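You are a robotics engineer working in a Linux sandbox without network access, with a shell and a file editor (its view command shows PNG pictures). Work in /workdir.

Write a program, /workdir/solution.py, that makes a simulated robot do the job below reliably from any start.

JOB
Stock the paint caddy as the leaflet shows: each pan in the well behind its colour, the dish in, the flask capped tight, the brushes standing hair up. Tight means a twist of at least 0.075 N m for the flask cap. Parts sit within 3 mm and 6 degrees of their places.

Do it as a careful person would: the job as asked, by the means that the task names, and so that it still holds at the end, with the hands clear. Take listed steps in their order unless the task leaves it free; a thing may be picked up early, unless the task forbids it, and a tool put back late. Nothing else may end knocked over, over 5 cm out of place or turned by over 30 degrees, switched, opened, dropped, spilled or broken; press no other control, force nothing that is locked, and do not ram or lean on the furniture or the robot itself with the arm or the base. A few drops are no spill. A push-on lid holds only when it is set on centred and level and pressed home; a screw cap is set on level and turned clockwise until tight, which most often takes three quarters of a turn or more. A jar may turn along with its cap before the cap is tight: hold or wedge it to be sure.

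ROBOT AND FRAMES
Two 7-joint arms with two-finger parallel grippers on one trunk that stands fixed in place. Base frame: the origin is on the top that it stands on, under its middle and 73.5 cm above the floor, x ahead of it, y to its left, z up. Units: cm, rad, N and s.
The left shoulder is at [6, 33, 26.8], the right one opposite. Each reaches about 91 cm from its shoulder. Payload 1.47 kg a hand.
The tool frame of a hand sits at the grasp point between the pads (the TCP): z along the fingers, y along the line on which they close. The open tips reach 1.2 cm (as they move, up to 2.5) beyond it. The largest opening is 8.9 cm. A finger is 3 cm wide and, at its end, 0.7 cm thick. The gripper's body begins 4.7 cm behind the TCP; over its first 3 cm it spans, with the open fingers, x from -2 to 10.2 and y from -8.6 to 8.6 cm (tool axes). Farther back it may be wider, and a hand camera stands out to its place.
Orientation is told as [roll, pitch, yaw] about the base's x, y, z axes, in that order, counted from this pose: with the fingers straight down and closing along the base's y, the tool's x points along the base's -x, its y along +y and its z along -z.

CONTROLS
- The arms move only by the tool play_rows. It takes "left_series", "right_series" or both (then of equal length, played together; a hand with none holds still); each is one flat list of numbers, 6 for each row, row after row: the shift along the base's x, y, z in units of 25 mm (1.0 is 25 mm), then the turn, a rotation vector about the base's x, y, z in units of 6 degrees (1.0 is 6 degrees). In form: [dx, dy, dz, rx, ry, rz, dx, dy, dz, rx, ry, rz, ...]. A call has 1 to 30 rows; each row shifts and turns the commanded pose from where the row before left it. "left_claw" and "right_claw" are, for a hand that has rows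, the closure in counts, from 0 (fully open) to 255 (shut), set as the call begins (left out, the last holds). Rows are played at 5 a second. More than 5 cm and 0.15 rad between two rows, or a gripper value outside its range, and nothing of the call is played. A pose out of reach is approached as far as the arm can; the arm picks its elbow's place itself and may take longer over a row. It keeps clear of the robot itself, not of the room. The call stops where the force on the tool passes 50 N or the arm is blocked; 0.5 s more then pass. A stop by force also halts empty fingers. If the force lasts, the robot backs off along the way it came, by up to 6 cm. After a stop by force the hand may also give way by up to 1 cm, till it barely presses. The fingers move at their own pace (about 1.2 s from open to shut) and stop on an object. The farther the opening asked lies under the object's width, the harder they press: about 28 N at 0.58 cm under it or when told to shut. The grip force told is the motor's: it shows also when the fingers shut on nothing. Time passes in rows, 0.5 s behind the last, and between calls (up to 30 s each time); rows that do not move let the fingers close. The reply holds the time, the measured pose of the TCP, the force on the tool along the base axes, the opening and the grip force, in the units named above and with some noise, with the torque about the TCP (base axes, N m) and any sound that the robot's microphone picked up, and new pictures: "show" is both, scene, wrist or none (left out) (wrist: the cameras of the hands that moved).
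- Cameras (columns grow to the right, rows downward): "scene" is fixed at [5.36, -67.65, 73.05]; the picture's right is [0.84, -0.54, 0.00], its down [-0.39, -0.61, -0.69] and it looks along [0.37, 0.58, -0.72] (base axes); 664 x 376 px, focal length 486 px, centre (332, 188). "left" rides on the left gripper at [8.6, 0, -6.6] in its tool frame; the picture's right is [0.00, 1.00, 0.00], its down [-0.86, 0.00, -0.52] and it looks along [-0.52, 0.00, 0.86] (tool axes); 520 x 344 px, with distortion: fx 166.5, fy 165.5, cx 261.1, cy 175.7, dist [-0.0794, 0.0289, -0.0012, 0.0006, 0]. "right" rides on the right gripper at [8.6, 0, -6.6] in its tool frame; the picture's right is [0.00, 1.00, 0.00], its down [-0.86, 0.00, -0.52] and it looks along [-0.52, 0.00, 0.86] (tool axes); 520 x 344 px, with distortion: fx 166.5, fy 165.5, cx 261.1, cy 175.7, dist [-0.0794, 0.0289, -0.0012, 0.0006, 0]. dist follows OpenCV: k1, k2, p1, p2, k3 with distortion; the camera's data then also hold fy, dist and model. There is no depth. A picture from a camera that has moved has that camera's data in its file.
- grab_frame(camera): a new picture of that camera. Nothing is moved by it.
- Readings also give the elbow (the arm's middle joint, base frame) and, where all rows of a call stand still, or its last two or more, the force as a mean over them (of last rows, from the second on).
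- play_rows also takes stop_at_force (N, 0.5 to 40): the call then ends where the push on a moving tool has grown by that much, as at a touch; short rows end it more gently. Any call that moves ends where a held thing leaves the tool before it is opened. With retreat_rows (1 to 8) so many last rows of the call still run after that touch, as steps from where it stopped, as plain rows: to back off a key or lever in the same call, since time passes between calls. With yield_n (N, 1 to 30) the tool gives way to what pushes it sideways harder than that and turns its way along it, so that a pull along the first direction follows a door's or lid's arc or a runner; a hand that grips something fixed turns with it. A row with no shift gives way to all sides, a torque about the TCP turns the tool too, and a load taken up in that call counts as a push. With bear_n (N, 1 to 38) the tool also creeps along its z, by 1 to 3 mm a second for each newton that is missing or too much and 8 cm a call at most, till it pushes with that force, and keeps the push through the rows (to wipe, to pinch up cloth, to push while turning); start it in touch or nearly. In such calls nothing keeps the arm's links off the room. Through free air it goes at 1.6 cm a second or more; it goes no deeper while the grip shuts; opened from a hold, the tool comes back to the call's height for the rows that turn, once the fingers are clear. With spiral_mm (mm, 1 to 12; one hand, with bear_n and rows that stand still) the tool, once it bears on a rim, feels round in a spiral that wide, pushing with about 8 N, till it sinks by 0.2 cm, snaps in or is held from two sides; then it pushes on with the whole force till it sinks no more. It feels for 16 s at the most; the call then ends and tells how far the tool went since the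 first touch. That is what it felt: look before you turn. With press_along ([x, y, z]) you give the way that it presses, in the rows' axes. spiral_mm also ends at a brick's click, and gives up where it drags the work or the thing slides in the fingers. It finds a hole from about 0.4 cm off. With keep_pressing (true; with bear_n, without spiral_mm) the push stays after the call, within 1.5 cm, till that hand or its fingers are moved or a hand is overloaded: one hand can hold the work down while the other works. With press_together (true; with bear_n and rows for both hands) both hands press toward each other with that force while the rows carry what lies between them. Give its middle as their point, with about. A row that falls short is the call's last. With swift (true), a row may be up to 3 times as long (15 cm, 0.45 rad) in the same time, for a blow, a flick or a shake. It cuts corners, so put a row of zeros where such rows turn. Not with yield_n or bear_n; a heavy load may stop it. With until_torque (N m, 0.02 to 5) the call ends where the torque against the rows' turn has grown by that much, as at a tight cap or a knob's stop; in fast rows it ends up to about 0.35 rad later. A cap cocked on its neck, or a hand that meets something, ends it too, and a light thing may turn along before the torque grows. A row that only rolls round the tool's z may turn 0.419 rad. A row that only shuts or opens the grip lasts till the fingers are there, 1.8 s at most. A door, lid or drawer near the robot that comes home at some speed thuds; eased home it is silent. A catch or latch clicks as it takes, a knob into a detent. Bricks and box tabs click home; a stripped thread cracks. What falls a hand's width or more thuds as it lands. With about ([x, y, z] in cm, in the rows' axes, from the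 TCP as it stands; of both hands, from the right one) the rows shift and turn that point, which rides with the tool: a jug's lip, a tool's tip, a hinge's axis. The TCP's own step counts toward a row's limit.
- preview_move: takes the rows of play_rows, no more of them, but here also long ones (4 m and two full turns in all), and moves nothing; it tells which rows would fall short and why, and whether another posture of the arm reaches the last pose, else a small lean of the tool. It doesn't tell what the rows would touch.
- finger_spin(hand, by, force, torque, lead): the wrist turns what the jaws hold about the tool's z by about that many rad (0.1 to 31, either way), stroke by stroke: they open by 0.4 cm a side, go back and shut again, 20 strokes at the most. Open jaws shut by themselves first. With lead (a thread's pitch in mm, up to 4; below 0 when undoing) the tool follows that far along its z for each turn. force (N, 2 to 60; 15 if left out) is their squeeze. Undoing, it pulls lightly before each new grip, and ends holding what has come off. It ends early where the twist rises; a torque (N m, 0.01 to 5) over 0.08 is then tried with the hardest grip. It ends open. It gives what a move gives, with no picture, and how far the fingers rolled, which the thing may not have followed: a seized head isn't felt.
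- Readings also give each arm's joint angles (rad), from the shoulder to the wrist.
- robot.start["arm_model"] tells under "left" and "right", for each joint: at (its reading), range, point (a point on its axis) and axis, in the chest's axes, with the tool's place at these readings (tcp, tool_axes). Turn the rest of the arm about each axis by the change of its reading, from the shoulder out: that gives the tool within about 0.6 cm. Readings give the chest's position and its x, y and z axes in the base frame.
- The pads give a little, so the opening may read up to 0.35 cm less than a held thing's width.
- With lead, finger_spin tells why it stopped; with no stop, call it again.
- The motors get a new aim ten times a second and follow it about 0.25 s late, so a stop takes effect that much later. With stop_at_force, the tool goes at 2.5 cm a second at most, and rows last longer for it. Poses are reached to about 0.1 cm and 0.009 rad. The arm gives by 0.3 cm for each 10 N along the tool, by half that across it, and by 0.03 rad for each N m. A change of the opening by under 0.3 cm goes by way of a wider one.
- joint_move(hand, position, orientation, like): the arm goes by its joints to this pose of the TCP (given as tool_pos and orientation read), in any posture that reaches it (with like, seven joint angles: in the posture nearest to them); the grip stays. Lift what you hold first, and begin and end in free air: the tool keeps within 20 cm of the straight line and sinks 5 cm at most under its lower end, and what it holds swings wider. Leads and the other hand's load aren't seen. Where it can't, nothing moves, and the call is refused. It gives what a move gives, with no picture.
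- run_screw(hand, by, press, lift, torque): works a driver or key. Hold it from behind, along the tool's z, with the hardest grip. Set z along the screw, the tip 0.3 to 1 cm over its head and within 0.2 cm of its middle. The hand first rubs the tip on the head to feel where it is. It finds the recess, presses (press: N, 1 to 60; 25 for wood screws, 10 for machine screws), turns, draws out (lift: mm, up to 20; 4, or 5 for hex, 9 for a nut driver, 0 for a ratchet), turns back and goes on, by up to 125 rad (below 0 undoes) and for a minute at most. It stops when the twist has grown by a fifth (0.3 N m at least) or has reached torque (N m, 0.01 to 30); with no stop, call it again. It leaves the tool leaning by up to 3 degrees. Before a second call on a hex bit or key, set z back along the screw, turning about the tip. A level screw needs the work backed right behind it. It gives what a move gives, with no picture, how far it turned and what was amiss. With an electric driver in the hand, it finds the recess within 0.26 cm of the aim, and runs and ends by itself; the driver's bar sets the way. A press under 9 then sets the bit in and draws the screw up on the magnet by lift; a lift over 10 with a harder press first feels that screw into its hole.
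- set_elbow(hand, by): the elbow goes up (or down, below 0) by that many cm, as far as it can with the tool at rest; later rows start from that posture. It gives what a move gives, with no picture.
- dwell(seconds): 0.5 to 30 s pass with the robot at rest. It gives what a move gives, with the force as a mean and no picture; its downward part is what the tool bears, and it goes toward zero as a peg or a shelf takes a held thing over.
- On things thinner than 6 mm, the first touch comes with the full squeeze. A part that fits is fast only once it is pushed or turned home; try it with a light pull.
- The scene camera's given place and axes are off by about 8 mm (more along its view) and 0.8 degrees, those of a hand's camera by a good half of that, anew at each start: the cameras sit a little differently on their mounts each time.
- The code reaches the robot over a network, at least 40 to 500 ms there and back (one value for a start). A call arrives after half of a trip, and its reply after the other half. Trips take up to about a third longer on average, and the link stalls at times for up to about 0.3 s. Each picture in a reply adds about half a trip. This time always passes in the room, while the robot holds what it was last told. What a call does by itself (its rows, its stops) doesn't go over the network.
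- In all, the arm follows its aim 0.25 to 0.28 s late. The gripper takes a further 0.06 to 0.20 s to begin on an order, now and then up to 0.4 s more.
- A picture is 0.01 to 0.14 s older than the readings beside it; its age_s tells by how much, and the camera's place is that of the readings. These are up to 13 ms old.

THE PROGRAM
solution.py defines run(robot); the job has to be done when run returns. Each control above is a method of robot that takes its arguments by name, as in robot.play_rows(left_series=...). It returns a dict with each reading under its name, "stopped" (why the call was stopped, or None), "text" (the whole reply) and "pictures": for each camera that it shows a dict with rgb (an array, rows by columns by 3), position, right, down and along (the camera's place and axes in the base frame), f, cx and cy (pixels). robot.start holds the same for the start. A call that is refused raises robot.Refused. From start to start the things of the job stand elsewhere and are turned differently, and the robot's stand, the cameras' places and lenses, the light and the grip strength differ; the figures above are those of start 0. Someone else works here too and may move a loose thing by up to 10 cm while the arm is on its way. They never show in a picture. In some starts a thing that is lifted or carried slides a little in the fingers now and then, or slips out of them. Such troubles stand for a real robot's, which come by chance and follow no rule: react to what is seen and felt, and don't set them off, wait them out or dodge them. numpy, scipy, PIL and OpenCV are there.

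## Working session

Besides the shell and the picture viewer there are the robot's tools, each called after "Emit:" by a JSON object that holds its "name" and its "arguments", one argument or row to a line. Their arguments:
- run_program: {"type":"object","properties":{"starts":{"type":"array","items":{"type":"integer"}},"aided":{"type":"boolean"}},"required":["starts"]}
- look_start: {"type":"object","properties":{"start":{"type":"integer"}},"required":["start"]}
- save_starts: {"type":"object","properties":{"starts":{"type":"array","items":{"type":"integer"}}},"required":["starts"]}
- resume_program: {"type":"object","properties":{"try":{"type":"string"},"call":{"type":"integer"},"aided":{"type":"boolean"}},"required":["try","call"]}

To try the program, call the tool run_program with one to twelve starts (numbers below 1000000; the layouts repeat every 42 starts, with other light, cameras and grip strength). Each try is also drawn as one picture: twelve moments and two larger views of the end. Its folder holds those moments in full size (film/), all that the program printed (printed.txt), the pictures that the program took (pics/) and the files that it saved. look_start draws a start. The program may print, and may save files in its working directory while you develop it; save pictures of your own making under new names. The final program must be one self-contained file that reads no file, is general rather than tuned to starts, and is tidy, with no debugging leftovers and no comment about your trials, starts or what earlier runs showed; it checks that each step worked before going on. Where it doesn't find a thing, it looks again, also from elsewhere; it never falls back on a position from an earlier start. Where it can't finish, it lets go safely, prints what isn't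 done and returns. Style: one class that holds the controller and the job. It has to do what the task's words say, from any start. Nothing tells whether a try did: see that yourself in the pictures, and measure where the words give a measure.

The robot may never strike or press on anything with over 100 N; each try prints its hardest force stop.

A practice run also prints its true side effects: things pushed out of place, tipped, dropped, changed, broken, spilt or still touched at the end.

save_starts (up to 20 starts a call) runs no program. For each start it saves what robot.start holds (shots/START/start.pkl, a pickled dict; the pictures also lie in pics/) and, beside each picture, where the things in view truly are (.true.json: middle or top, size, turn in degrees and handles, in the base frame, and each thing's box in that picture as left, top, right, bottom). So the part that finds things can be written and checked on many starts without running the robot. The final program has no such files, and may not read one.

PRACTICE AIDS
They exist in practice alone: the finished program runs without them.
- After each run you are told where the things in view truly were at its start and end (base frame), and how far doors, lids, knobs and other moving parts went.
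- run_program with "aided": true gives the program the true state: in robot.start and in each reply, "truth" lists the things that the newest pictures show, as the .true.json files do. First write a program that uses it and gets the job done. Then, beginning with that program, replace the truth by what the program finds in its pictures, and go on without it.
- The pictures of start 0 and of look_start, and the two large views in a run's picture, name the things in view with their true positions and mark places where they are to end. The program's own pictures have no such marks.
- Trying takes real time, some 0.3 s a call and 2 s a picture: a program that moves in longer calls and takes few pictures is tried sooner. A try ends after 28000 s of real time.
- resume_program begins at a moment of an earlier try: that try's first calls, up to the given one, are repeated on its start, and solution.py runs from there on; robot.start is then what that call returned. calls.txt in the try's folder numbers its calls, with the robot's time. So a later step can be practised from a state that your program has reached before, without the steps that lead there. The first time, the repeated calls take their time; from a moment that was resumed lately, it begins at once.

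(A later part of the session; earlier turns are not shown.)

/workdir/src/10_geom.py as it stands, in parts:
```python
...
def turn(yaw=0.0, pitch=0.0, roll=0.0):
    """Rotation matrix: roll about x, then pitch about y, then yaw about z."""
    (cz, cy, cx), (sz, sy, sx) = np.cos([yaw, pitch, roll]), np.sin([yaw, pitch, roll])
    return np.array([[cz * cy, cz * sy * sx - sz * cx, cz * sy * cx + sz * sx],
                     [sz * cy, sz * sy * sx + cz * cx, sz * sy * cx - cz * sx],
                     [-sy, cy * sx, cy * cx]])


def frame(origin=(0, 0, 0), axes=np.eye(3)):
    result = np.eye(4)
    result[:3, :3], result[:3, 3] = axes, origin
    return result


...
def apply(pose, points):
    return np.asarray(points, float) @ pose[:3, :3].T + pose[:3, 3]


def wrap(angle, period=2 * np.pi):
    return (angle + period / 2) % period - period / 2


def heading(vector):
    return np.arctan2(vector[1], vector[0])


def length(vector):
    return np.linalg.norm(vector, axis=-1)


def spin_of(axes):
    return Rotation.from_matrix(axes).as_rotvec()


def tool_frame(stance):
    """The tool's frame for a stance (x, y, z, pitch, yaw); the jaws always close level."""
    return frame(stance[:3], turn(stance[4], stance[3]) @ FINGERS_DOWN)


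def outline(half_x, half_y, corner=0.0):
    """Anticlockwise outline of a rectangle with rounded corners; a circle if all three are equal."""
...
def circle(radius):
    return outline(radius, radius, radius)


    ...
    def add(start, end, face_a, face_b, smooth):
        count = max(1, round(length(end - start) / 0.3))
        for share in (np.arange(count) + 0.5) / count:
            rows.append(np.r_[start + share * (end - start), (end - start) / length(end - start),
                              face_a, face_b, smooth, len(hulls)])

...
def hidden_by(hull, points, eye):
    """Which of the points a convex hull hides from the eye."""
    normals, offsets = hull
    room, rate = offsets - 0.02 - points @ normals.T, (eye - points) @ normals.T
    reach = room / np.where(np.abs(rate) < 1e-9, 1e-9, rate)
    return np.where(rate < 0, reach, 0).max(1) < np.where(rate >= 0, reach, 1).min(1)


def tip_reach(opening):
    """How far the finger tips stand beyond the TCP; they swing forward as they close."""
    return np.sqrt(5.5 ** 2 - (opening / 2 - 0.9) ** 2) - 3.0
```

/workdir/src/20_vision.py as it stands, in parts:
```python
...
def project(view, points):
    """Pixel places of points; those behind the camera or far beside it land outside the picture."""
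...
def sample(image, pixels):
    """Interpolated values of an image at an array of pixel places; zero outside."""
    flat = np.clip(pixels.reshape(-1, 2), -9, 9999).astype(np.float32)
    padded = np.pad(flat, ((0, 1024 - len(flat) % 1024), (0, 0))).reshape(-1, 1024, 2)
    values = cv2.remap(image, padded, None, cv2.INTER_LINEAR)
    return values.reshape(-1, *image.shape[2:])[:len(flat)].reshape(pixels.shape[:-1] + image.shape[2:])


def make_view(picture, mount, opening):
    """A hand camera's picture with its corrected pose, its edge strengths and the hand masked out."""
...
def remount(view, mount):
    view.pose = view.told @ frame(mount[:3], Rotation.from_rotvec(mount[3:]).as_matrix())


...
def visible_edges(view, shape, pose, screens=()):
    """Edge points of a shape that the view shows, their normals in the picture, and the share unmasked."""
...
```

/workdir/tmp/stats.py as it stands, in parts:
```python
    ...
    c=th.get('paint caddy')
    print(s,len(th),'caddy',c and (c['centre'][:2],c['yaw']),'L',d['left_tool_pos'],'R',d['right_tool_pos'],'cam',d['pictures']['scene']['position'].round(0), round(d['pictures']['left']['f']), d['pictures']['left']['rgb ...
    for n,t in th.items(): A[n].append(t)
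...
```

View /workdir/tmp/a.png

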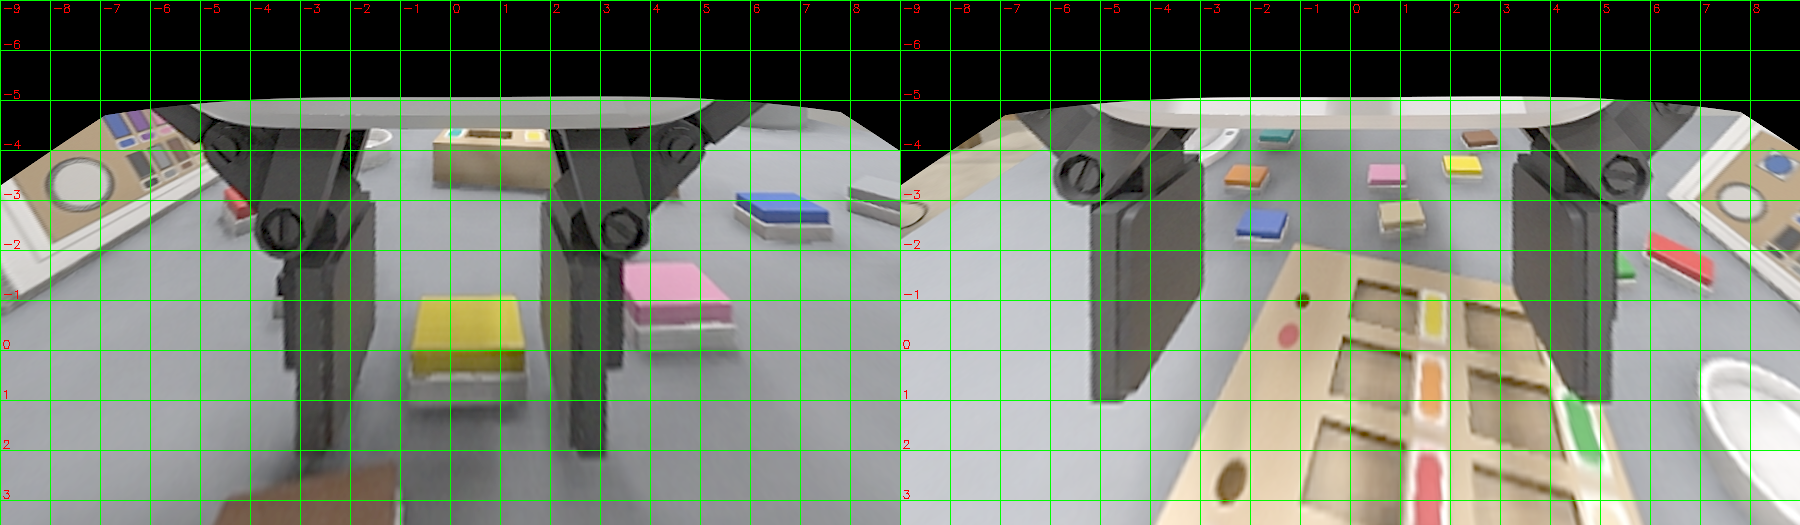

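```bash
cd /workdir; cat > src/00_head.py <<'E'
"""Stock the paint caddy in the leaflet's order: pans, dish, flask, cap, brushes.

Everything is found with the hand cameras, which are first calibrated on the caddy's colour marks.
Lengths are in cm, angles in rad, forces in N; a pose is a 4 x 4 matrix in the base frame.
"""
import itertools
from types import SimpleNamespace

import cv2
import numpy as np
from scipy.optimize import least_squares, linear_sum_assignment
from scipy.spatial.transform import Rotation
E
cat > src/15_model.py <<'E'

# ---------------------------------------------------------------- the robot and the things

FINGERS_DOWN = np.diag([-1.0, 1.0, -1.0])
CAMERA_ON_TOOL = frame((8.63, 0, -6.6), turn(0, -0.5425) @ turn(np.pi / 2))
FULL_OPENING = 8.89
OTHER_HAND = {"left": "right", "right": "left"}

# Paint colours as they look beside the table's grey.
TABLE_RGB = np.array([118.0, 121.0, 130.0])
WOOD_RGB = (200, 165, 118)
PAINTS = {"blue": (45, 72, 180), "purple": (108, 50, 150), "pink": (225, 125, 170), "red": (190, 38, 42),
          "orange": (225, 112, 38), "yellow": (232, 198, 32), "black": (36, 36, 38), "grey": (128, 130, 135),
          "brown": (98, 56, 38), "beige": (212, 178, 130), "green": (48, 140, 50), "teal": (36, 145, 142)}

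# The caddy in its own frame: x along the rows toward the dish, y toward the brush holes.
CADDY_TOP = 2.8
WELLS = {colour: (2.8 - 2.8 * (i % 6), 1.6 if i < 6 else -4.0) for i, colour in enumerate(PAINTS)}
HOLES = {"black": (1.5, 5.7), "blue": (-4.5, 5.7), "red": (-10.5, 5.7)}
BRUSH_RADII = {"black": 0.55, "blue": 0.45, "red": 0.35}
MARKS = ([("label", colour, (x, y - 2.45, CADDY_TOP)) for colour, (x, y) in WELLS.items()]
         + [("dot", colour, (x + 1.6, y, CADDY_TOP)) for colour, (x, y) in HOLES.items()]
         + [("hole", colour, (x, y, CADDY_TOP)) for colour, (x, y) in HOLES.items()])
MARK_PLACES = np.array([place for _, _, place in MARKS])


def hand_pieces(opening):
    """Corners of the hand's convex pieces in the tool frame; the last two lie behind its camera."""
    def piece(*levels):
        return np.array([(x, y, z) for xs, ys, z in levels for x in xs for y in ys], float)

    tip, gap, wide, pieces = tip_reach(opening), opening / 2, (-1.55, 1.55), []
    for side in (np.array([1, -1, 1]), 1):
        pieces += [piece((wide, (gap, gap + 0.75), tip), (wide, (gap, gap + 0.75), tip - 1.0)) * side,
                   piece((wide, (gap, gap + 1.2), tip - 1.0), (wide, (gap, gap + 1.2), tip - 4.0)) * side,
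                   piece((wide, (gap, gap + 1.6), tip - 4.0), (wide, (min(gap, 1.5), gap + 4.6), tip - 7.5)) * side]
    return pieces + [piece(((-2.1, 2.1), (-5.3, 5.3), -4.4), ((-2.1, 2.1), (-5.8, 5.8), -7.5)),
                     piece(((7.0, 10.3), (-2.4, 2.4), -5.6), ((2.0, 11.0), (-2.4, 2.4), -9.5)),
                     piece(((-3.0, 3.0), (-5.5, 5.5), -7.5), ((-5.0, 5.0), (-5.0, 5.0), -30.0))]

E
cat > src/25_caddy.py <<'E'

def plane_patch(view, pose, half_x, half_y, step):
    """The picture laid flat on a patch of a frame's xy plane (rows along y), and where it is valid."""
    x, y = np.meshgrid(*(np.arange(-round(half / step), round(half / step) + 1) * step for half in (half_x, half_y)))
    pixels = project(view, apply(pose, np.dstack([x, y, 0 * x])))
    return sample(view.rgb, pixels), sample(view.free, pixels) > 0.9


def paint_mark(image, x, y, kind, colour):
    """Draw one of the caddy's marks; x and y are the pixels' places counted from its middle."""
    if kind == "label":
        image[(abs(x) < 1.17) & (abs(y) < 0.67)] = (228, 224, 216)
        image[(abs(x / 0.97) ** 4 + abs(y / 0.47) ** 4) < 1] = PAINTS[colour]
    elif kind == "dot":
        image[np.hypot(x, y) < 0.5] = PAINTS[colour]
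    else:
        image[np.hypot(x, y) < BRUSH_RADII[colour] + 0.05] = (65, 42, 20)


def find_marks(view, caddy, reach, screens=()):
    """Numbers and pixel places of the caddy's marks that the view shows within reach of where they should be."""
    step, numbers, pixels = 0.05, [], []
    margin = round(reach / step)
    x, y = np.meshgrid(*[np.arange(-40, 41) * step] * 2)
    for number, (kind, colour, place) in enumerate(MARKS):
        spot, (wide, high) = caddy @ frame(place), (25, 15) if kind == "label" else (16, 16)
        rim = apply(spot, np.c_[outline(wide * step, high * step), np.zeros(4)])
        if (sample(view.free, project(view, rim)) < 0.9).any() or any(
                hidden_by(hull, apply(to_screen, rim), apply(to_screen, view.pose[:3, 3])).any()
                for to_screen, hull in screens):
            continue
        drawing = np.full((81, 81, 3), WOOD_RGB, np.float32)
        paint_mark(drawing, x, y, kind, colour)
        blur = 0.8 * length(spot[:3, 3] - view.pose[:3, 3]) / view.focal[0] / step
        drawing = cv2.GaussianBlur(drawing, (0, 0), blur)[40 - high:41 + high, 40 - wide:41 + wide]
        patch, _ = plane_patch(view, spot, (wide + margin) * step, (high + margin) * step, step)
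        match = cv2.matchTemplate(patch, drawing, cv2.TM_CCOEFF_NORMED)
        row, column = np.unravel_index(match.argmax(), match.shape)
        if match.max() > 0.78 and 0 < min(row, column) and max(row, column) < 2 * margin:
            fine = [0.5 * (a - c) / min(a - 2 * b + c, -1e-9)
                    for a, b, c in (match[row, column - 1:column + 2], match[row - 1:row + 2, column])]
            numbers.append(number)
            pixels.append(project(view, apply(spot, np.r_[(np.add((column, row), fine) - margin) * step, 0])))
    return np.array(numbers, int), np.array(pixels).reshape(-1, 2)


def slid(pose, values):
    """A pose shifted by values[:2] on the table and turned by values[2] about its own upright."""
    return frame(pose[:3, 3] + (values[0], values[1], 0), turn(values[2]) @ pose[:3, :3])


def fit_caddy(views, caddy, reach, mount=None, screens=()):
    """Fit the caddy to its marks, and with it the camera's mount if one is given.

    Returns the caddy's pose, the mount and the number of marks that agree with them.
    """
    found = [find_marks(view, caddy, reach, screens) for view in views]

    def misses(values):
        for view in views if mount is not None else ():
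            remount(view, values[3:])
        places = apply(slid(caddy, values), MARK_PLACES)
        return np.vstack([project(view, places[numbers]) - pixels for view, (numbers, pixels) in zip(views, found)])

    start = np.r_[np.zeros(3), [] if mount is None else mount]
    stiffness = np.array([0.1, 0.1, 8.0, 0.4, 0.4, 0.4, 20, 20, 20])[:len(start)]
    values = least_squares(lambda v: np.r_[misses(v).ravel(), v * stiffness], start, loss="soft_l1", f_scale=0.3).x
    return slid(caddy, values), values[3:], int((length(misses(values)) < 1.0).sum())


def tint(rgb):
    """Hue and saturation of colours as two numbers that do not depend on brightness."""
    level = np.log(np.asarray(rgb, np.float32) + 12)
    return np.stack([level[..., 0] - level[..., 2], level[..., 1] - (level[..., 0] + level[..., 2]) / 2], -1)


def spot_caddy(view):
    """Rough pose of the caddy, from the colours of its top."""
    step, middle = 0.4, frame((30, -15, CADDY_TOP))
    patch, valid = plane_patch(view, middle, 30, 50, step)
    colours = (tint(patch) - tint(table_colour(view))) * valid[..., None]
    x, y = np.meshgrid(*[np.arange(-44, 45) * step] * 2)
    best = (-np.inf, None)
    for yaw in np.radians(np.arange(0, 360, 4)):
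        u, v = x * np.cos(yaw) + y * np.sin(yaw), y * np.cos(yaw) - x * np.sin(yaw)
        drawing = np.full((89, 89, 3), TABLE_RGB, np.float32)
        drawing[(abs(u) < 13.5) & (abs(v) < 7.5)] = WOOD_RGB
        for kind, colour, place in MARKS:
            paint_mark(drawing, u - place[0], v - place[1], kind, colour)
        model = cv2.GaussianBlur(tint(drawing) - tint(TABLE_RGB), (0, 0), 0.8)
        model -= ((abs(u) < 15.5) & (abs(v) < 9.5) & ((abs(u) > 13.5) | (abs(v) > 7.5)))[..., None] * np.float32([0.2, 0])
        gain = sum(cv2.filter2D(colours[..., i].clip(-1.2, 1.2), -1, model[..., i], borderType=cv2.BORDER_CONSTANT)
                   for i in range(2))
        gain -= 0.3 * cv2.filter2D(np.float32(valid), -1, (model ** 2).sum(2), borderType=cv2.BORDER_CONSTANT)
        row, column = np.unravel_index(gain.argmax(), gain.shape)
        if gain.max() > best[0]:
            best = (gain.max(), frame((column * step, row * step - 65, 0), turn(yaw)))
    return best[1]


def table_colour(view):
    """The table's colour in a view: the commonest greyish one in front of the robot."""
    patch, valid = plane_patch(view, frame((28, -5, 0)), 20, 32, 0.7)
    colours = patch[valid & (length(tint(patch) - tint(TABLE_RGB)) < 0.22)]
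    return np.median(colours, 0) if len(colours) > 50 else TABLE_RGB

E
cat > src/40_ctrl.py <<'E'

class CaddyStocker:
    """The controller of both arms, and the job."""

    def __init__(self, robot):
        self.robot = robot
        self.readings = robot.start
        self.mounts = {hand: np.zeros(6) for hand in OTHER_HAND}
        self.bases, self.aims, self.yaws, self.settled = {}, {}, {}, {}
        for hand, model in robot.start["arm_model"].items():
            self.bases[hand] = np.array(model["point"][0][:2]) + robot.start["chest position"][:2]
            self.aims[hand], self.settled[hand] = self.tool(hand), 1
            self.yaws[hand] = (self.bearing(hand, self.aims[hand][:3, 3]) + np.pi
                               + model["at"][6] * np.sign(model["axis"][6][2]))
            self.yaws[hand] = self.stance(hand)[4]
        self.caddy = None

    # ------------------------------------------------------------ moving

    def tool(self, hand):
        roll, pitch, yaw = self.readings[hand + "_orientation"]
        return frame(self.readings[hand + "_tool_pos"], turn(yaw, pitch, roll) @ FINGERS_DOWN)

    def opening(self, hand):
        return self.readings[hand + "_gripper_width"]

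    def bearing(self, hand, point):
        return heading(point[:2] - self.bases[hand])

    def stance(self, hand, pose=None):
        """Place, pitch and yaw of a tool pose (the commanded one if none), with the yaw nearest the hand's own."""
        pose = self.aims[hand] if pose is None else pose
        yaw = self.yaws[hand] + wrap(heading(pose[:3, 1]) - np.pi / 2 - self.yaws[hand])
        fingers = pose[:3, 2] @ turn(yaw)
        return np.r_[pose[:3, 3], np.arctan2(-fingers[0], -fingers[2]), yaw]

    def rows(self, hand, stances):
        """The rows that take the commanded pose through these stances, as one flat list."""
        poses = [self.aims[hand]] + [tool_frame(stance) for stance in stances]
        return [float(value) for before, after in zip(poses, poses[1:]) for value in np.r_[
            (after - before)[:3, 3] / 2.5, np.degrees(spin_of(after[:3, :3] @ before[:3, :3].T)) / 6]]

    def take_reply(self, hand, reply, aim=None):
        """Note the readings and follow the commanded pose, which restarts at the tool after a call cut short."""
        self.readings = reply
        tool, whole = self.tool(hand), aim is not None and not reply["stopped"]
        if whole:
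            shift, spin = (tool - aim)[:3, 3], spin_of(tool[:3, :3] @ aim[:3, :3].T)
            whole = length(shift) < 0.45 and length(spin) < 0.03
        self.settled[hand] = min(self.settled[hand] + 1, 5) if whole else 1
        self.aims[hand] = frame(aim[:3, 3] + shift / self.settled[hand], Rotation.from_rotvec(
            spin / self.settled[hand]).as_matrix() @ aim[:3, :3]) if whole else tool
        self.yaws[hand] = self.stance(hand)[4]
        return whole

    def move(self, hand, stances, opening=None, step=3.5, **options):
        """Move through the stances; tells whether the hand got to the last one."""
        way = subdivide([self.stance(hand), *stances], step, 0.13)
        if opening is not None:
            options[hand + "_claw"] = int(np.clip(round((FULL_OPENING - opening) / 0.0349), 0, 255))
        for first in range(0, len(way), 22):
            part = way[first:first + 22]
            reply = self.robot.play_rows(**{hand + "_series": self.rows(hand, part)}, **options)
            if not self.take_reply(hand, reply, tool_frame(part[-1])):
                return False
        return True

    def grip(self, hand, opening):
        claw = int(np.clip(round((FULL_OPENING - opening) / 0.0349), 0, 255))
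        self.readings = self.robot.play_rows(**{hand + "_series": [0.0] * 12, hand + "_claw": claw})

    def look(self, hand):
        picture = self.robot.grab_frame(camera=hand)["pictures"][hand]
        return make_view(picture, self.mounts[hand], self.opening(hand))
E
cat >> src/10_geom.py <<'E'

def subdivide(stances, step, swing):
    """Stances along a way, at most step apart in place and swing in angle; the first is left out."""
    way = []
    for start, end in zip(stances, stances[1:]):
        change = np.subtract(end, start)
        count = int(np.ceil(max(length(change[:3]) / step, length(change[3:]) / swing, 0.5)))
        way += [start + change * (i + 1) / count for i in range(count)]
    return way

E
cat > tmp/rec.py <<'E'

class _Rec:
    """development only: records every call"""
    def __init__(s,r):
        import pickle; s.pk=pickle
        s.r=r; s.start=r.start; s.Refused=r.Refused; s.f=open('log.pkl','wb'); s.pk.dump(('start',{},r.start),s.f)
    def __getattr__(s,n):
        def call(**k):
            o=getattr(s.r,n)(**k); s.pk.dump((n,k,o),s.f); s.f.flush(); return o
        return call
E
cat > tmp/t1.py <<'E'
def run(robot):
    np.set_printoptions(suppress=True,precision=3,linewidth=200)
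    robot=_Rec(robot); c=CaddyStocker(robot)
    def rep(tag,h): 
        o=c.readings; print(tag,c.stance(h,c.tool(h)),'w',c.opening(h),'F',o[h+'_wrist_force'],'M',o[h+'_moment'],(o['stopped'] or '')[:60],o['t'])
    def extra(): print('   >>',' | '.join(l for l in c.readings['text'].split('\n') if not l.startswith(('left_','right_','chest','t:','right joints','left joints')))[:600])
    def tru(h,n):
        o=robot.grab_frame(camera=h); print('   truth',[(t['centre'],t['yaw'],t['tilt'],t['foot_top_z']) for t in o['truth'] if n in t['name']])
    S=lambda *a:np.array(a,float)
    for h,park in (('left',S(34,32,25,0,1.0)),('right',None)):
        if h=='right': c.move(h,[S(36,-35,25,0,1.6)])
        views=[]
        for st in ((30,-3,16,.4,1.2),(24,0,10,.3,2.0),(23,-3,10,.4,3.1),(26,-7,11,.3,4.4)) if h=='right' else ((30,-3,16,.4,0),(27,0,10,.3,1.2),(23,-3,10,.4,2.6),(26,-7,11,.3,4.2)):
            c.move(h,[S(*st)]); views.append(c.look(h))
        cad=spot_caddy(views[0]); print(cad[:2,3],np.degrees(heading(cad[:,0])))
        m=np.zeros(6)
        for reach in (1.3,.6,.3):
            cad,m,n=fit_caddy(views,cad,reach,m); print(cad[:2,3],np.degrees(heading(cad[:,0])),m,n)
        c.mounts[h]=m; c.caddy=cad
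        if h=='left':
            for st in ((38,18,12,.3,4.2),(37,22,8,.3,1.57),(40,20,7,.4,0.2),(42,-2,12,.3,0.2),(40,0,12,.3,1.5),(40,-6,12,.3,3.1),(42,-8,12,.3,4.5)):
                c.move(h,[S(*st)]); c.look(h)
            c.move(h,[S(36,0,20,0,3),park])
    h='right'; cy=heading(cad[:,0])
    def W(x,y): return apply(cad,[x,y,0])[:2]
    def spiral(mm,n=8):
        c.take_reply(h,robot.play_rows(right_series=[0.]*12,bear_n=n,spiral_mm=mm)); rep('spiral',h); extra()
    def carry(n,xy,yaw,w,low,tgt,tyaw,off,depth,ztr=13):
        z=low+tip_reach(w)
        c.move(h,[np.r_[c.stance(h)[:2],ztr,c.stance(h)[3:]],S(*xy,ztr,0,yaw),S(*xy,z+3.5,0,yaw)],opening=w+1.3); c.look(h)
        c.move(h,[S(*xy,z,0,yaw)],stop_at_force=6); c.grip(h,0); rep('grip '+n,h); g=c.tool(h)[:2,3]-xy
        t=tgt+(turn(tyaw-yaw)[:2,:2]@g)+turn(tyaw)[:2,:2]@off
        c.move(h,[S(*xy,ztr,0,yaw),S(*t,ztr,0,tyaw),S(*t,z+depth[0]+.4,0,tyaw)]); tru(h,n)
        ok=c.move(h,[S(*t,z+depth[1],0,tyaw)],step=.25,stop_at_force=3); rep('down',h); print('   err',(c.tool(h)[:2,3]-t).round(2),'bottom',c.tool(h)[2,3]-z)
        if c.tool(h)[2,3]-z>depth[0]-.25:
            spiral(4); print('   err',(c.tool(h)[:2,3]-t).round(2),'bottom',c.tool(h)[2,3]-z)
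        return z
    def release(n,w):
        c.grip(h,w+1); c.move(h,[c.stance(h)+[0,0,3.5,0,0]]); tru(h,n)
    carry('yellow',(34.2,-27.6),np.radians(92),3.2,.7,W(*WELLS['yellow']),cy,(0,0),(2.8,1.9)); release('yellow',3.2)
    carry('purple',(44.9,-32.6),np.radians(72),3.2,.7,W(*WELLS['purple']),cy,(.2,0),(2.8,1.9)); release('purple',3.2)
    carry('beige',(28.2,-22.2),np.radians(83),3.2,.7,W(*WELLS['beige']),cy,(.1,.15),(2.8,1.9)); release('beige',3.2)
    carry('pink',(27.5,-26.5),np.radians(92),3.2,.7,W(*WELLS['pink']),cy,(0,.1),(2.8,1.9)); release('pink',3.2)
    carry('dish',(42.3,-10.1),1.3,5.6,.95,W(9.1,-3.5),cy,(0,0),(2.8,1.5)); release('dish',5.6)
    carry('flask',(46,-2.1),np.radians(64),3.4,2.6,W(9.1,4.1),cy,(0,0),(2.8,.5),15); release('flask',3.4)
    c.move(h,[c.stance(h)+[0,0,3.5,0,0]]); c.look(h)
    print(fit_caddy([c.look(h)],cad,.5))
E
cat src/00_head.py src/10_geom.py src/15_model.py src/20_vision.py src/25_caddy.py src/40_ctrl.py tmp/rec.py tmp/t1.py > solution.py; python3 -c "
import solution as s; print(s.CAMERA_ON_TOOL.round(3))"
```

```text
[[ 0.    -0.856 -0.516  8.63 ]
 [ 1.     0.     0.     0.   ]
 [ 0.    -0.516  0.856 -6.6  ]
 [ 0.     0.     0.     1.   ]]
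```

Emit:
{"name": "run_program", "arguments": {
  "starts": [0],
  "aided": true
}}

```text
start 0: the program ran to its end; ended at 193 s after 101 calls; force stops 0; side effects: none; picture: runs/010_start0/film.png
truly, at the start (base frame, cm): paint caddy middle [25.7, -3.6, 1.4], turned 103.0 degrees; yellow paint pan middle [34.2, -27.6, 0.7], turned -88.0 degrees; orange paint pan middle [15.5, -26.5, 0.7], turned -84.0 degrees; red paint pan middle [45.5, -18.6, 0.7], turned -44.0 degrees; pink paint pan middle [27.5, -26.5, 0.7], turned -88.0 degrees; purple paint pan middle [44.9, -32.6, 0.7], turned -108.0 degrees; blue paint pan middle [18.3, -21.5, 0.7], turned -84.0 degrees; teal paint pan middle [16.4, -32.7, 0.7], turned -83.0 degrees; green paint pan middle [40.9, -18.9, 0.7], turned -3.0 degrees; beige paint pan middle [28.2, -22.2, 0.7], turned -97.0 degrees; brown paint pan middle [37.1, -31.7, 0.7], turned -97.0 degrees; grey paint pan middle [11.2, -20.4, 0.7], turned -116.0 degrees; black paint pan middle [39.3, -24.4, 0.7], turned -95.0 degrees; mixing dish middle [42.3, -10.1, 0.9], turned -101.0 degrees; square water flask middle [46.0, -2.1, 3.1], turned -116.0 degrees; thin red brush middle [37.6, 19.9, 1.7], turned -92.0 degrees
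truly, at the end (base frame, cm): paint caddy middle [25.6, -3.6, 1.4], turned 103.0 degrees; yellow paint pan middle [26.5, -14.9, 2.9], turned -77.0 degrees; orange paint pan middle [15.5, -26.5, 0.7], turned -84.0 degrees; red paint pan middle [45.5, -18.6, 0.7], turned -44.0 degrees; pink paint pan middle [24.6, -6.7, 2.9], turned -78.0 degrees; purple paint pan middle [24.1, -4.0, 2.9], turned -77.0 degrees; blue paint pan middle [18.3, -21.5, 0.7], turned -84.0 degrees; teal paint pan middle [16.4, -32.7, 0.7], turned -83.0 degrees; green paint pan middle [40.9, -18.9, 0.7], turned -3.0 degrees; beige paint pan middle [30.7, -8.3, 2.9], turned -78.0 degrees; brown paint pan middle [37.1, -31.7, 0.7], turned -97.0 degrees; grey paint pan middle [11.2, -20.4, 0.7], turned -116.0 degrees; black paint pan middle [39.3, -24.4, 0.7], turned -95.0 degrees; mixing dish middle [27.0, 6.0, 3.1], turned -75.0 degrees; square water flask middle [19.6, 4.3, 4.3], turned -77.0 degrees; thin red brush middle [37.6, 19.9, 1.7], turned -92.0 degrees
 0, [3.1, 4.6])]
down [24.87  -6.62   5.95   0.001  1.787] w 3.21 F [0.0, -0.6, 0.6] M [-0.06, 0.01, -0.02] stopped in row 4 (right hand): the force on the tool changed 142.0
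   err [ 0.16 -0.1 ] bottom 2.7947273212056576
spiral [24.55  -6.61   5.35   0.002  1.796] w 3.21 F [-0.1, -0.6, 1.3] M [0.01, -0.03, 0.02] stopped in row 2 (right hand): it sank and bears again, or i 149.2
   >> the right tool went since the first touch: [-0.41, -0.09, -0.58] | stopped in row 2 (right hand): it sank and bears again, or is held from two sides; the commanded pose is now the measured one
   err [-0.16 -0.09] bottom 2.194727321205657
   truth [([24.5, -6.6, 2.9], -77.0, 0, [2.2, 3.7])]
grip dish [42.23 -9.99  3.24 -0.    1.3 ] w 5.52 F [-0.8, 0.3, 1.3] M [-0.02, 0.02, 0.0]  158.7
   truth [([27.1, 5.8, 4.1], -73.0, 0, [3.2, 5.0])]
down [27.     6.02   5.96   0.     1.789] w 5.52 F [1.0, -0.6, 0.1] M [-0.03, 0.01, -0.04] stopped in row 3 (right hand): the force on the tool changed 163.5
   err [ 0.02 -0.16] bottom 2.8486048397744232
spiral [26.84   6.06   5.4   -0.007  1.808] w 5.46 F [-0.3, -0.3, 1.0] M [0.0, 0.0, 0.01] stopped in row 2 (right hand): it sank and bears again, or i 170.4
   >> the right tool went since the first touch: [-0.18, -0.02, -0.51] | stopped in row 2 (right hand): it sank and bears again, or is held from two sides; the commanded pose is now the measured one
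   err [-0.14 -0.12] bottom 2.2886048397744236
   truth [([26.9, 5.9, 3.1], -75.0, 0, [2.2, 4.0])]
grip flask [45.88  -2.23   5.1    0.002  1.115] w 3.42 F [-0.6, -0.4, 0.4] M [-0.02, -0.01, 0.01]  180.0
   truth [([19.7, 4.4, 6.1], -78.0, 0, [2.9, 9.2])]
down [19.69   4.33   7.79   0.002  1.787] w 3.42 F [0.6, -1.2, 1.1] M [-0.02, 0.03, 0.01] stopped in row 3 (right hand): the force on the tool changed 185.0
   err [0.03 0.04] bottom 2.7484928558348836
spiral [19.66   4.2    6.31   0.002  1.791] w 3.42 F [0.0, -0.4, 0.1] M [0.0, -0.01, -0.01] stopped in row 2 (right hand): it sank and bears again, or i 188.4
   >> the right tool went since the first touch: [-0.06, -0.16, -1.48] | stopped in row 2 (right hand): it sank and bears again, or is held from two sides; the commanded pose is now the measured one
   err [ 0.   -0.09] bottom 1.2684928558348831
   truth [([19.6, 4.3, 4.3], -77.0, 0, [1.2, 7.4])]
(array([[-0.218, -0.976,  0.   , 25.608],
       [ 0.976, -0.218,  0.   , -3.571],
       [ 0.   ,  0.   ,  1.   ,  0.   ],
       [ 0.   ,  0.   ,  0.   ,  1.   ]]), array([], dtype=float64), 7)
```

```bash
cd /workdir; head -c 4200 runs/010_start0/printed.txt
```

```text
[26.  -3.4] 104.0
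[25.651 -3.537] 103.99226363567126 [ 0.022 -0.473 -0.224 -0.006  0.003 -0.023] 64
[25.65  -3.536] 103.95023002780971 [ 0.023 -0.468 -0.224 -0.005  0.002 -0.022] 68
[25.65  -3.536] 103.948457457561 [ 0.023 -0.468 -0.224 -0.005  0.002 -0.022] 68
[26.  -4.2] 104.0
[25.672 -3.536] 102.57233834481211 [ 0.397  0.272  0.438 -0.01   0.007  0.003] 53
[25.657 -3.526] 102.59291620672872 [ 0.384  0.303  0.462 -0.009  0.008  0.003] 63
[25.657 -3.525] 102.59123600905957 [ 0.384  0.303  0.462 -0.009  0.008  0.003] 63
grip yellow [ 34.11  -27.62    3.02    0.      1.604] w 3.22 F [0.3, 0.8, 0.9] M [0.0, -0.03, -0.02]  73.3
   truth [([26.5, -14.8, 3.9], -77.0, 0, [3.2, 4.6])]
down [ 26.47  -14.86    5.75    0.002   1.791] w 3.22 F [0.1, 0.7, 0.3] M [0.01, 0.02, 0.0] stopped in row 5 (right hand): the force on the tool changed 78.1
   err [ 0.02 -0.02] bottom 2.5947273212056574
spiral [ 26.59  -14.9     5.28   -0.002   1.804] w 3.22 F [1.2, 2.0, 6.5] M [-0.01, -0.03, 0.02]  95.4
   >> the right tool went since the first touch: [0.05, -0.04, -0.42]
   err [ 0.14 -0.06] bottom 2.1247273212056577
   truth [([26.5, -14.8, 2.9], -77.0, 0, [2.2, 3.7])]
grip purple [ 44.81  -32.72    2.95   -0.002   1.248] w 3.2 F [0.6, 0.2, 0.5] M [-0.05, 0.02, -0.02]  106.1
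   truth [([23.8, -3.8, 4.1], -77.0, 0, [3.4, 4.9])]
down [23.91  -3.92   5.68  -0.     1.787] w 3.2 F [0.4, -0.2, -0.1] M [-0.02, 0.03, -0.03] stopped in row 5 (right hand): the force on the tool changed 112.2
   err [-0.13 -0.09] bottom 2.524727321205657
   truth [([24.0, -3.9, 2.9], -77.0, 0, [2.2, 3.7])]
grip beige [ 28.21  -22.19    3.35   -0.      1.449] w 3.22 F [0.2, 0.5, -0.1] M [0.01, 0.01, -0.01]  121.7
   truth [([30.6, -8.0, 3.8], -78.0, 0, [3.1, 4.6])]
down [30.62  -8.04   5.54  -0.002  1.796] w 3.22 F [0.0, -0.4, 1.0] M [-0.03, 0.0, 0.03] stopped in row 6 (right hand): the force on the tool changed 126.5
   err [0. 0.] bottom 2.3847273212056574
   truth [([30.6, -8.1, 2.9], -77.0, 0, [2.2, 3.7])]
grip pink [ 27.62  -26.41    3.14    0.002   1.602] w 3.21 F [0.1, -0.6, 0.1] M [-0.01, 0.0, -0.03]  136.3
   truth [([25.0, -6.7, 3.9], -78.0, 0, [3.1, 4.6])]
down [24.87  -6.62   5.95   0.001  1.787] w 3.21 F [0.0, -0.6, 0.6] M [-0.06, 0.01, -0.02] stopped in row 4 (right hand): the force on the tool changed 142.0
   err [ 0.16 -0.1 ] bottom 2.7947273212056576
spiral [24.55  -6.61   5.35   0.002  1.796] w 3.21 F [-0.1, -0.6, 1.3] M [0.01, -0.03, 0.02] stopped in row 2 (right hand): it sank and bears again, or i 149.2
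   >> the right tool went since the first touch: [-0.41, -0.09, -0.58] | stopped in row 2 (right hand): it sank and bears again, or is held from two sides; the commanded pose is now the measured one
   err [-0.16 -0.09] bottom 2.194727321205657
   truth [([24.5, -6.6, 2.9], -77.0, 0, [2.2, 3.7])]
grip dish [42.23 -9.99  3.24 -0.    1.3 ] w 5.52 F [-0.8, 0.3, 1.3] M [-0.02, 0.02, 0.0]  158.7
   truth [([27.1, 5.8, 4.1], -73.0, 0, [3.2, 5.0])]
down [27.     6.02   5.96   0.     1.789] w 5.52 F [1.0, -0.6, 0.1] M [-0.03, 0.01, -0.04] stopped in row 3 (right hand): the force on the tool changed 163.5
   err [ 0.02 -0.16] bottom 2.8486048397744232
spiral [26.84   6.06   5.4   -0.007  1.808] w 5.46 F [-0.3, -0.3, 1.0] M [0.0, 0.0, 0.01] stopped in row 2 (right hand): it sank and bears again, or i 170.4
   >> the right tool went since the first touch: [-0.18, -0.02, -0.51] | stopped in row 2 (right hand): it sank and bears again, or is held from two sides; the commanded pose is now the measured one
   err [-0.14 -0.12] bottom 2.2886048397744236
   truth [([26.9, 5.9, 3.1], -75.0, 0, [2.2, 4.0])]
grip flask [45.88  -2.23   5.1    0.002  1.115] w 3.42 F [-0.6, -0.4, 0.4] M [-0.02, -0.01, 0.01]  180.0
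   truth [([19.7, 4.4, 6.1], -78.0, 0, [2.9, 9.2])]
down [19.69   4.33   7.79   0.002  1.787] w 3.42 F [0.6, -1.2, 1.1] M [-0.02, 0.03, 0.01] stopped in row 3 (right hand): the force on the tool changed 185.0
   err [0.03 0.04] bottom 2.7484928558348836
spiral [19.66   4.2    6.31   0.002  1.791] w 3.42 F [0.0, -0.4, 0.1] M [0.0, -0.01, -0.01] stopped in row 2 (right hand): it sank and bears again, or i 188.4
   >> the right tool went since the first touch: [-0.06,
```

```bash
cd /workdir; cat > build.sh <<'E'
#!/bin/bash
# build.sh [tail files...]  -> solution.py
cd /workdir
cat src/[0-8]*.py > tmp/sol_core.py
if [ $# -eq 0 ]; then cat tmp/sol_core.py src/99_run.py > solution.py; else cat tmp/sol_core.py "$@" > solution.py; fi
python3 -c "import ast;ast.parse(open('solution.py').read())"
E
chmod +x build.sh; ./build.sh tmp/rec.py tmp/t1.py
cat > tmp/off.py <<'E'
import sys,pickle,glob,json; sys.path.insert(0,'/workdir/tmp')
from sol_core import *
np.set_printoptions(suppress=True,precision=3,linewidth=200)
def load(run):
    f=open(glob.glob(f'/workdir/runs/{run}*')[0]+'/log.pkl','rb'); L=[]
    while True:
        try: L.append(pickle.load(f))
        except Exception: return L
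def views_of(L,mounts=None):
    V=[]; rd=L[0][2]
    for i,(n,k,o) in enumerate(L):
        if 'left_tool_pos' in o: rd=o
        if n=='grab_frame':
            h=k['camera']; v=make_view(o['pictures'][h],np.zeros(6) if mounts is None else mounts[h],rd[h+'_gripper_width']); v.hand=h; v.n=i; v.truth=o.get('truth'); v.w=rd[h+'_gripper_width']; V.append(v)
    return V
def crop(v,P,items=(),size=(90,70),k=5,gain=None):
    c=project(v,np.array(P,float)); c=np.round(c)
    im=cv2.getRectSubPix(v.rgb,size,tuple(c)); im=cv2.resize(im,None,fx=k,fy=k,interpolation=cv2.INTER_CUBIC)
    im=np.clip(im*(gain or 1),0,255).astype(np.uint8)[:,:,::-1].copy()
    for shape,pose in items:
        pts,_,_=visible_edges(v,shape,pose)
        for u in (project(v,apply(pose,pts))-c+(np.array(size)-1)/2+.5)*k-.5: cv2.circle(im,tuple(np.round(u).astype(int).tolist()),1,(0,255,0),-1)
    im=im[::-1,::-1].copy(); cv2.putText(im,str(v.n),(3,14),0,.5,(0,255,255)); return im
def mont(ims,cols,out='/workdir/tmp/a.png'):
    ims=list(ims)
    while len(ims)%cols: ims.append(ims[0]*0)
    cv2.imwrite(out,np.vstack([np.hstack(ims[i:i+cols]) for i in range(0,len(ims),cols)]))
E
cat > tmp/d1.py <<'E'
from off import *
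L=load('010'); V=views_of(L)
cad=frame((25.66,-3.53,0),turn(np.radians(102.77)))
M={}
for h,vs in (('left',V[:11]),('right',V[11:17])):
    m=np.zeros(6); c=cad
    for r in (1.,.5,.3): c,m,n=fit_caddy(vs,c,r,m)
    print(h,c[:2,3],np.degrees(heading(c[:,0])),m,n); M[h]=m
pickle.dump(M,open('tmp/M0.pkl','wb'))
V=views_of(L,M); print([(i,v.n,v.hand[0]) for i,v in enumerate(V)])
ims=[crop(V[i],(46,-2.1,3.3),size=(100,90),k=4) for i in (7,8,9,10,23)]+[crop(V[i],(42.3,-10.1,1),size=(100,90),k=4) for i in (7,9,10,21)]+[crop(V[8],(38.8,2,1),size=(100,90),k=4)]
mont(ims,5)
mont([crop(V[i],(37.6,19.9,1.7),size=(230,230),k=3) for i in (4,5,6)],3,'tmp/b.png')
E
python3 tmp/d1.py
```

```text
left [25.655 -3.52 ] 102.78618995796067 [ 0.1   -0.456 -0.216 -0.005 -0.002 -0.003] 121
right [25.656 -3.53 ] 102.85681701055795 [ 0.391  0.302  0.469 -0.009  0.008 -0.002] 67
[(0, 2, 'l'), (1, 4, 'l'), (2, 6, 'l'), (3, 8, 'l'), (4, 10, 'l'), (5, 12, 'l'), (6, 14, 'l'), (7, 16, 'l'), (8, 18, 'l'), (9, 20, 'l'), (10, 22, 'l'), (11, 27, 'r'), (12, 29, 'r'), (13, 31, 'r'), (14, 33, 'r'), (15, 36, 'r'), (16, 40, 'r'), (17, 45, 'r'), (18, 47, 'r'), (19, 51, 'r'), (20, 55, 'r'), (21, 57, 'r'), (22, 61, 'r'), (23, 65, 'r'), (24, 67, 'r'), (25, 71, 'r'), (26, 76, 'r'), (27, 78, 'r'), (28, 82, 'r'), (29, 87, 'r'), (30, 89, 'r'), (31, 93, 'r'), (32, 98, 'r'), (33, 100, 'r'), (34, 101, 'r')]
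```

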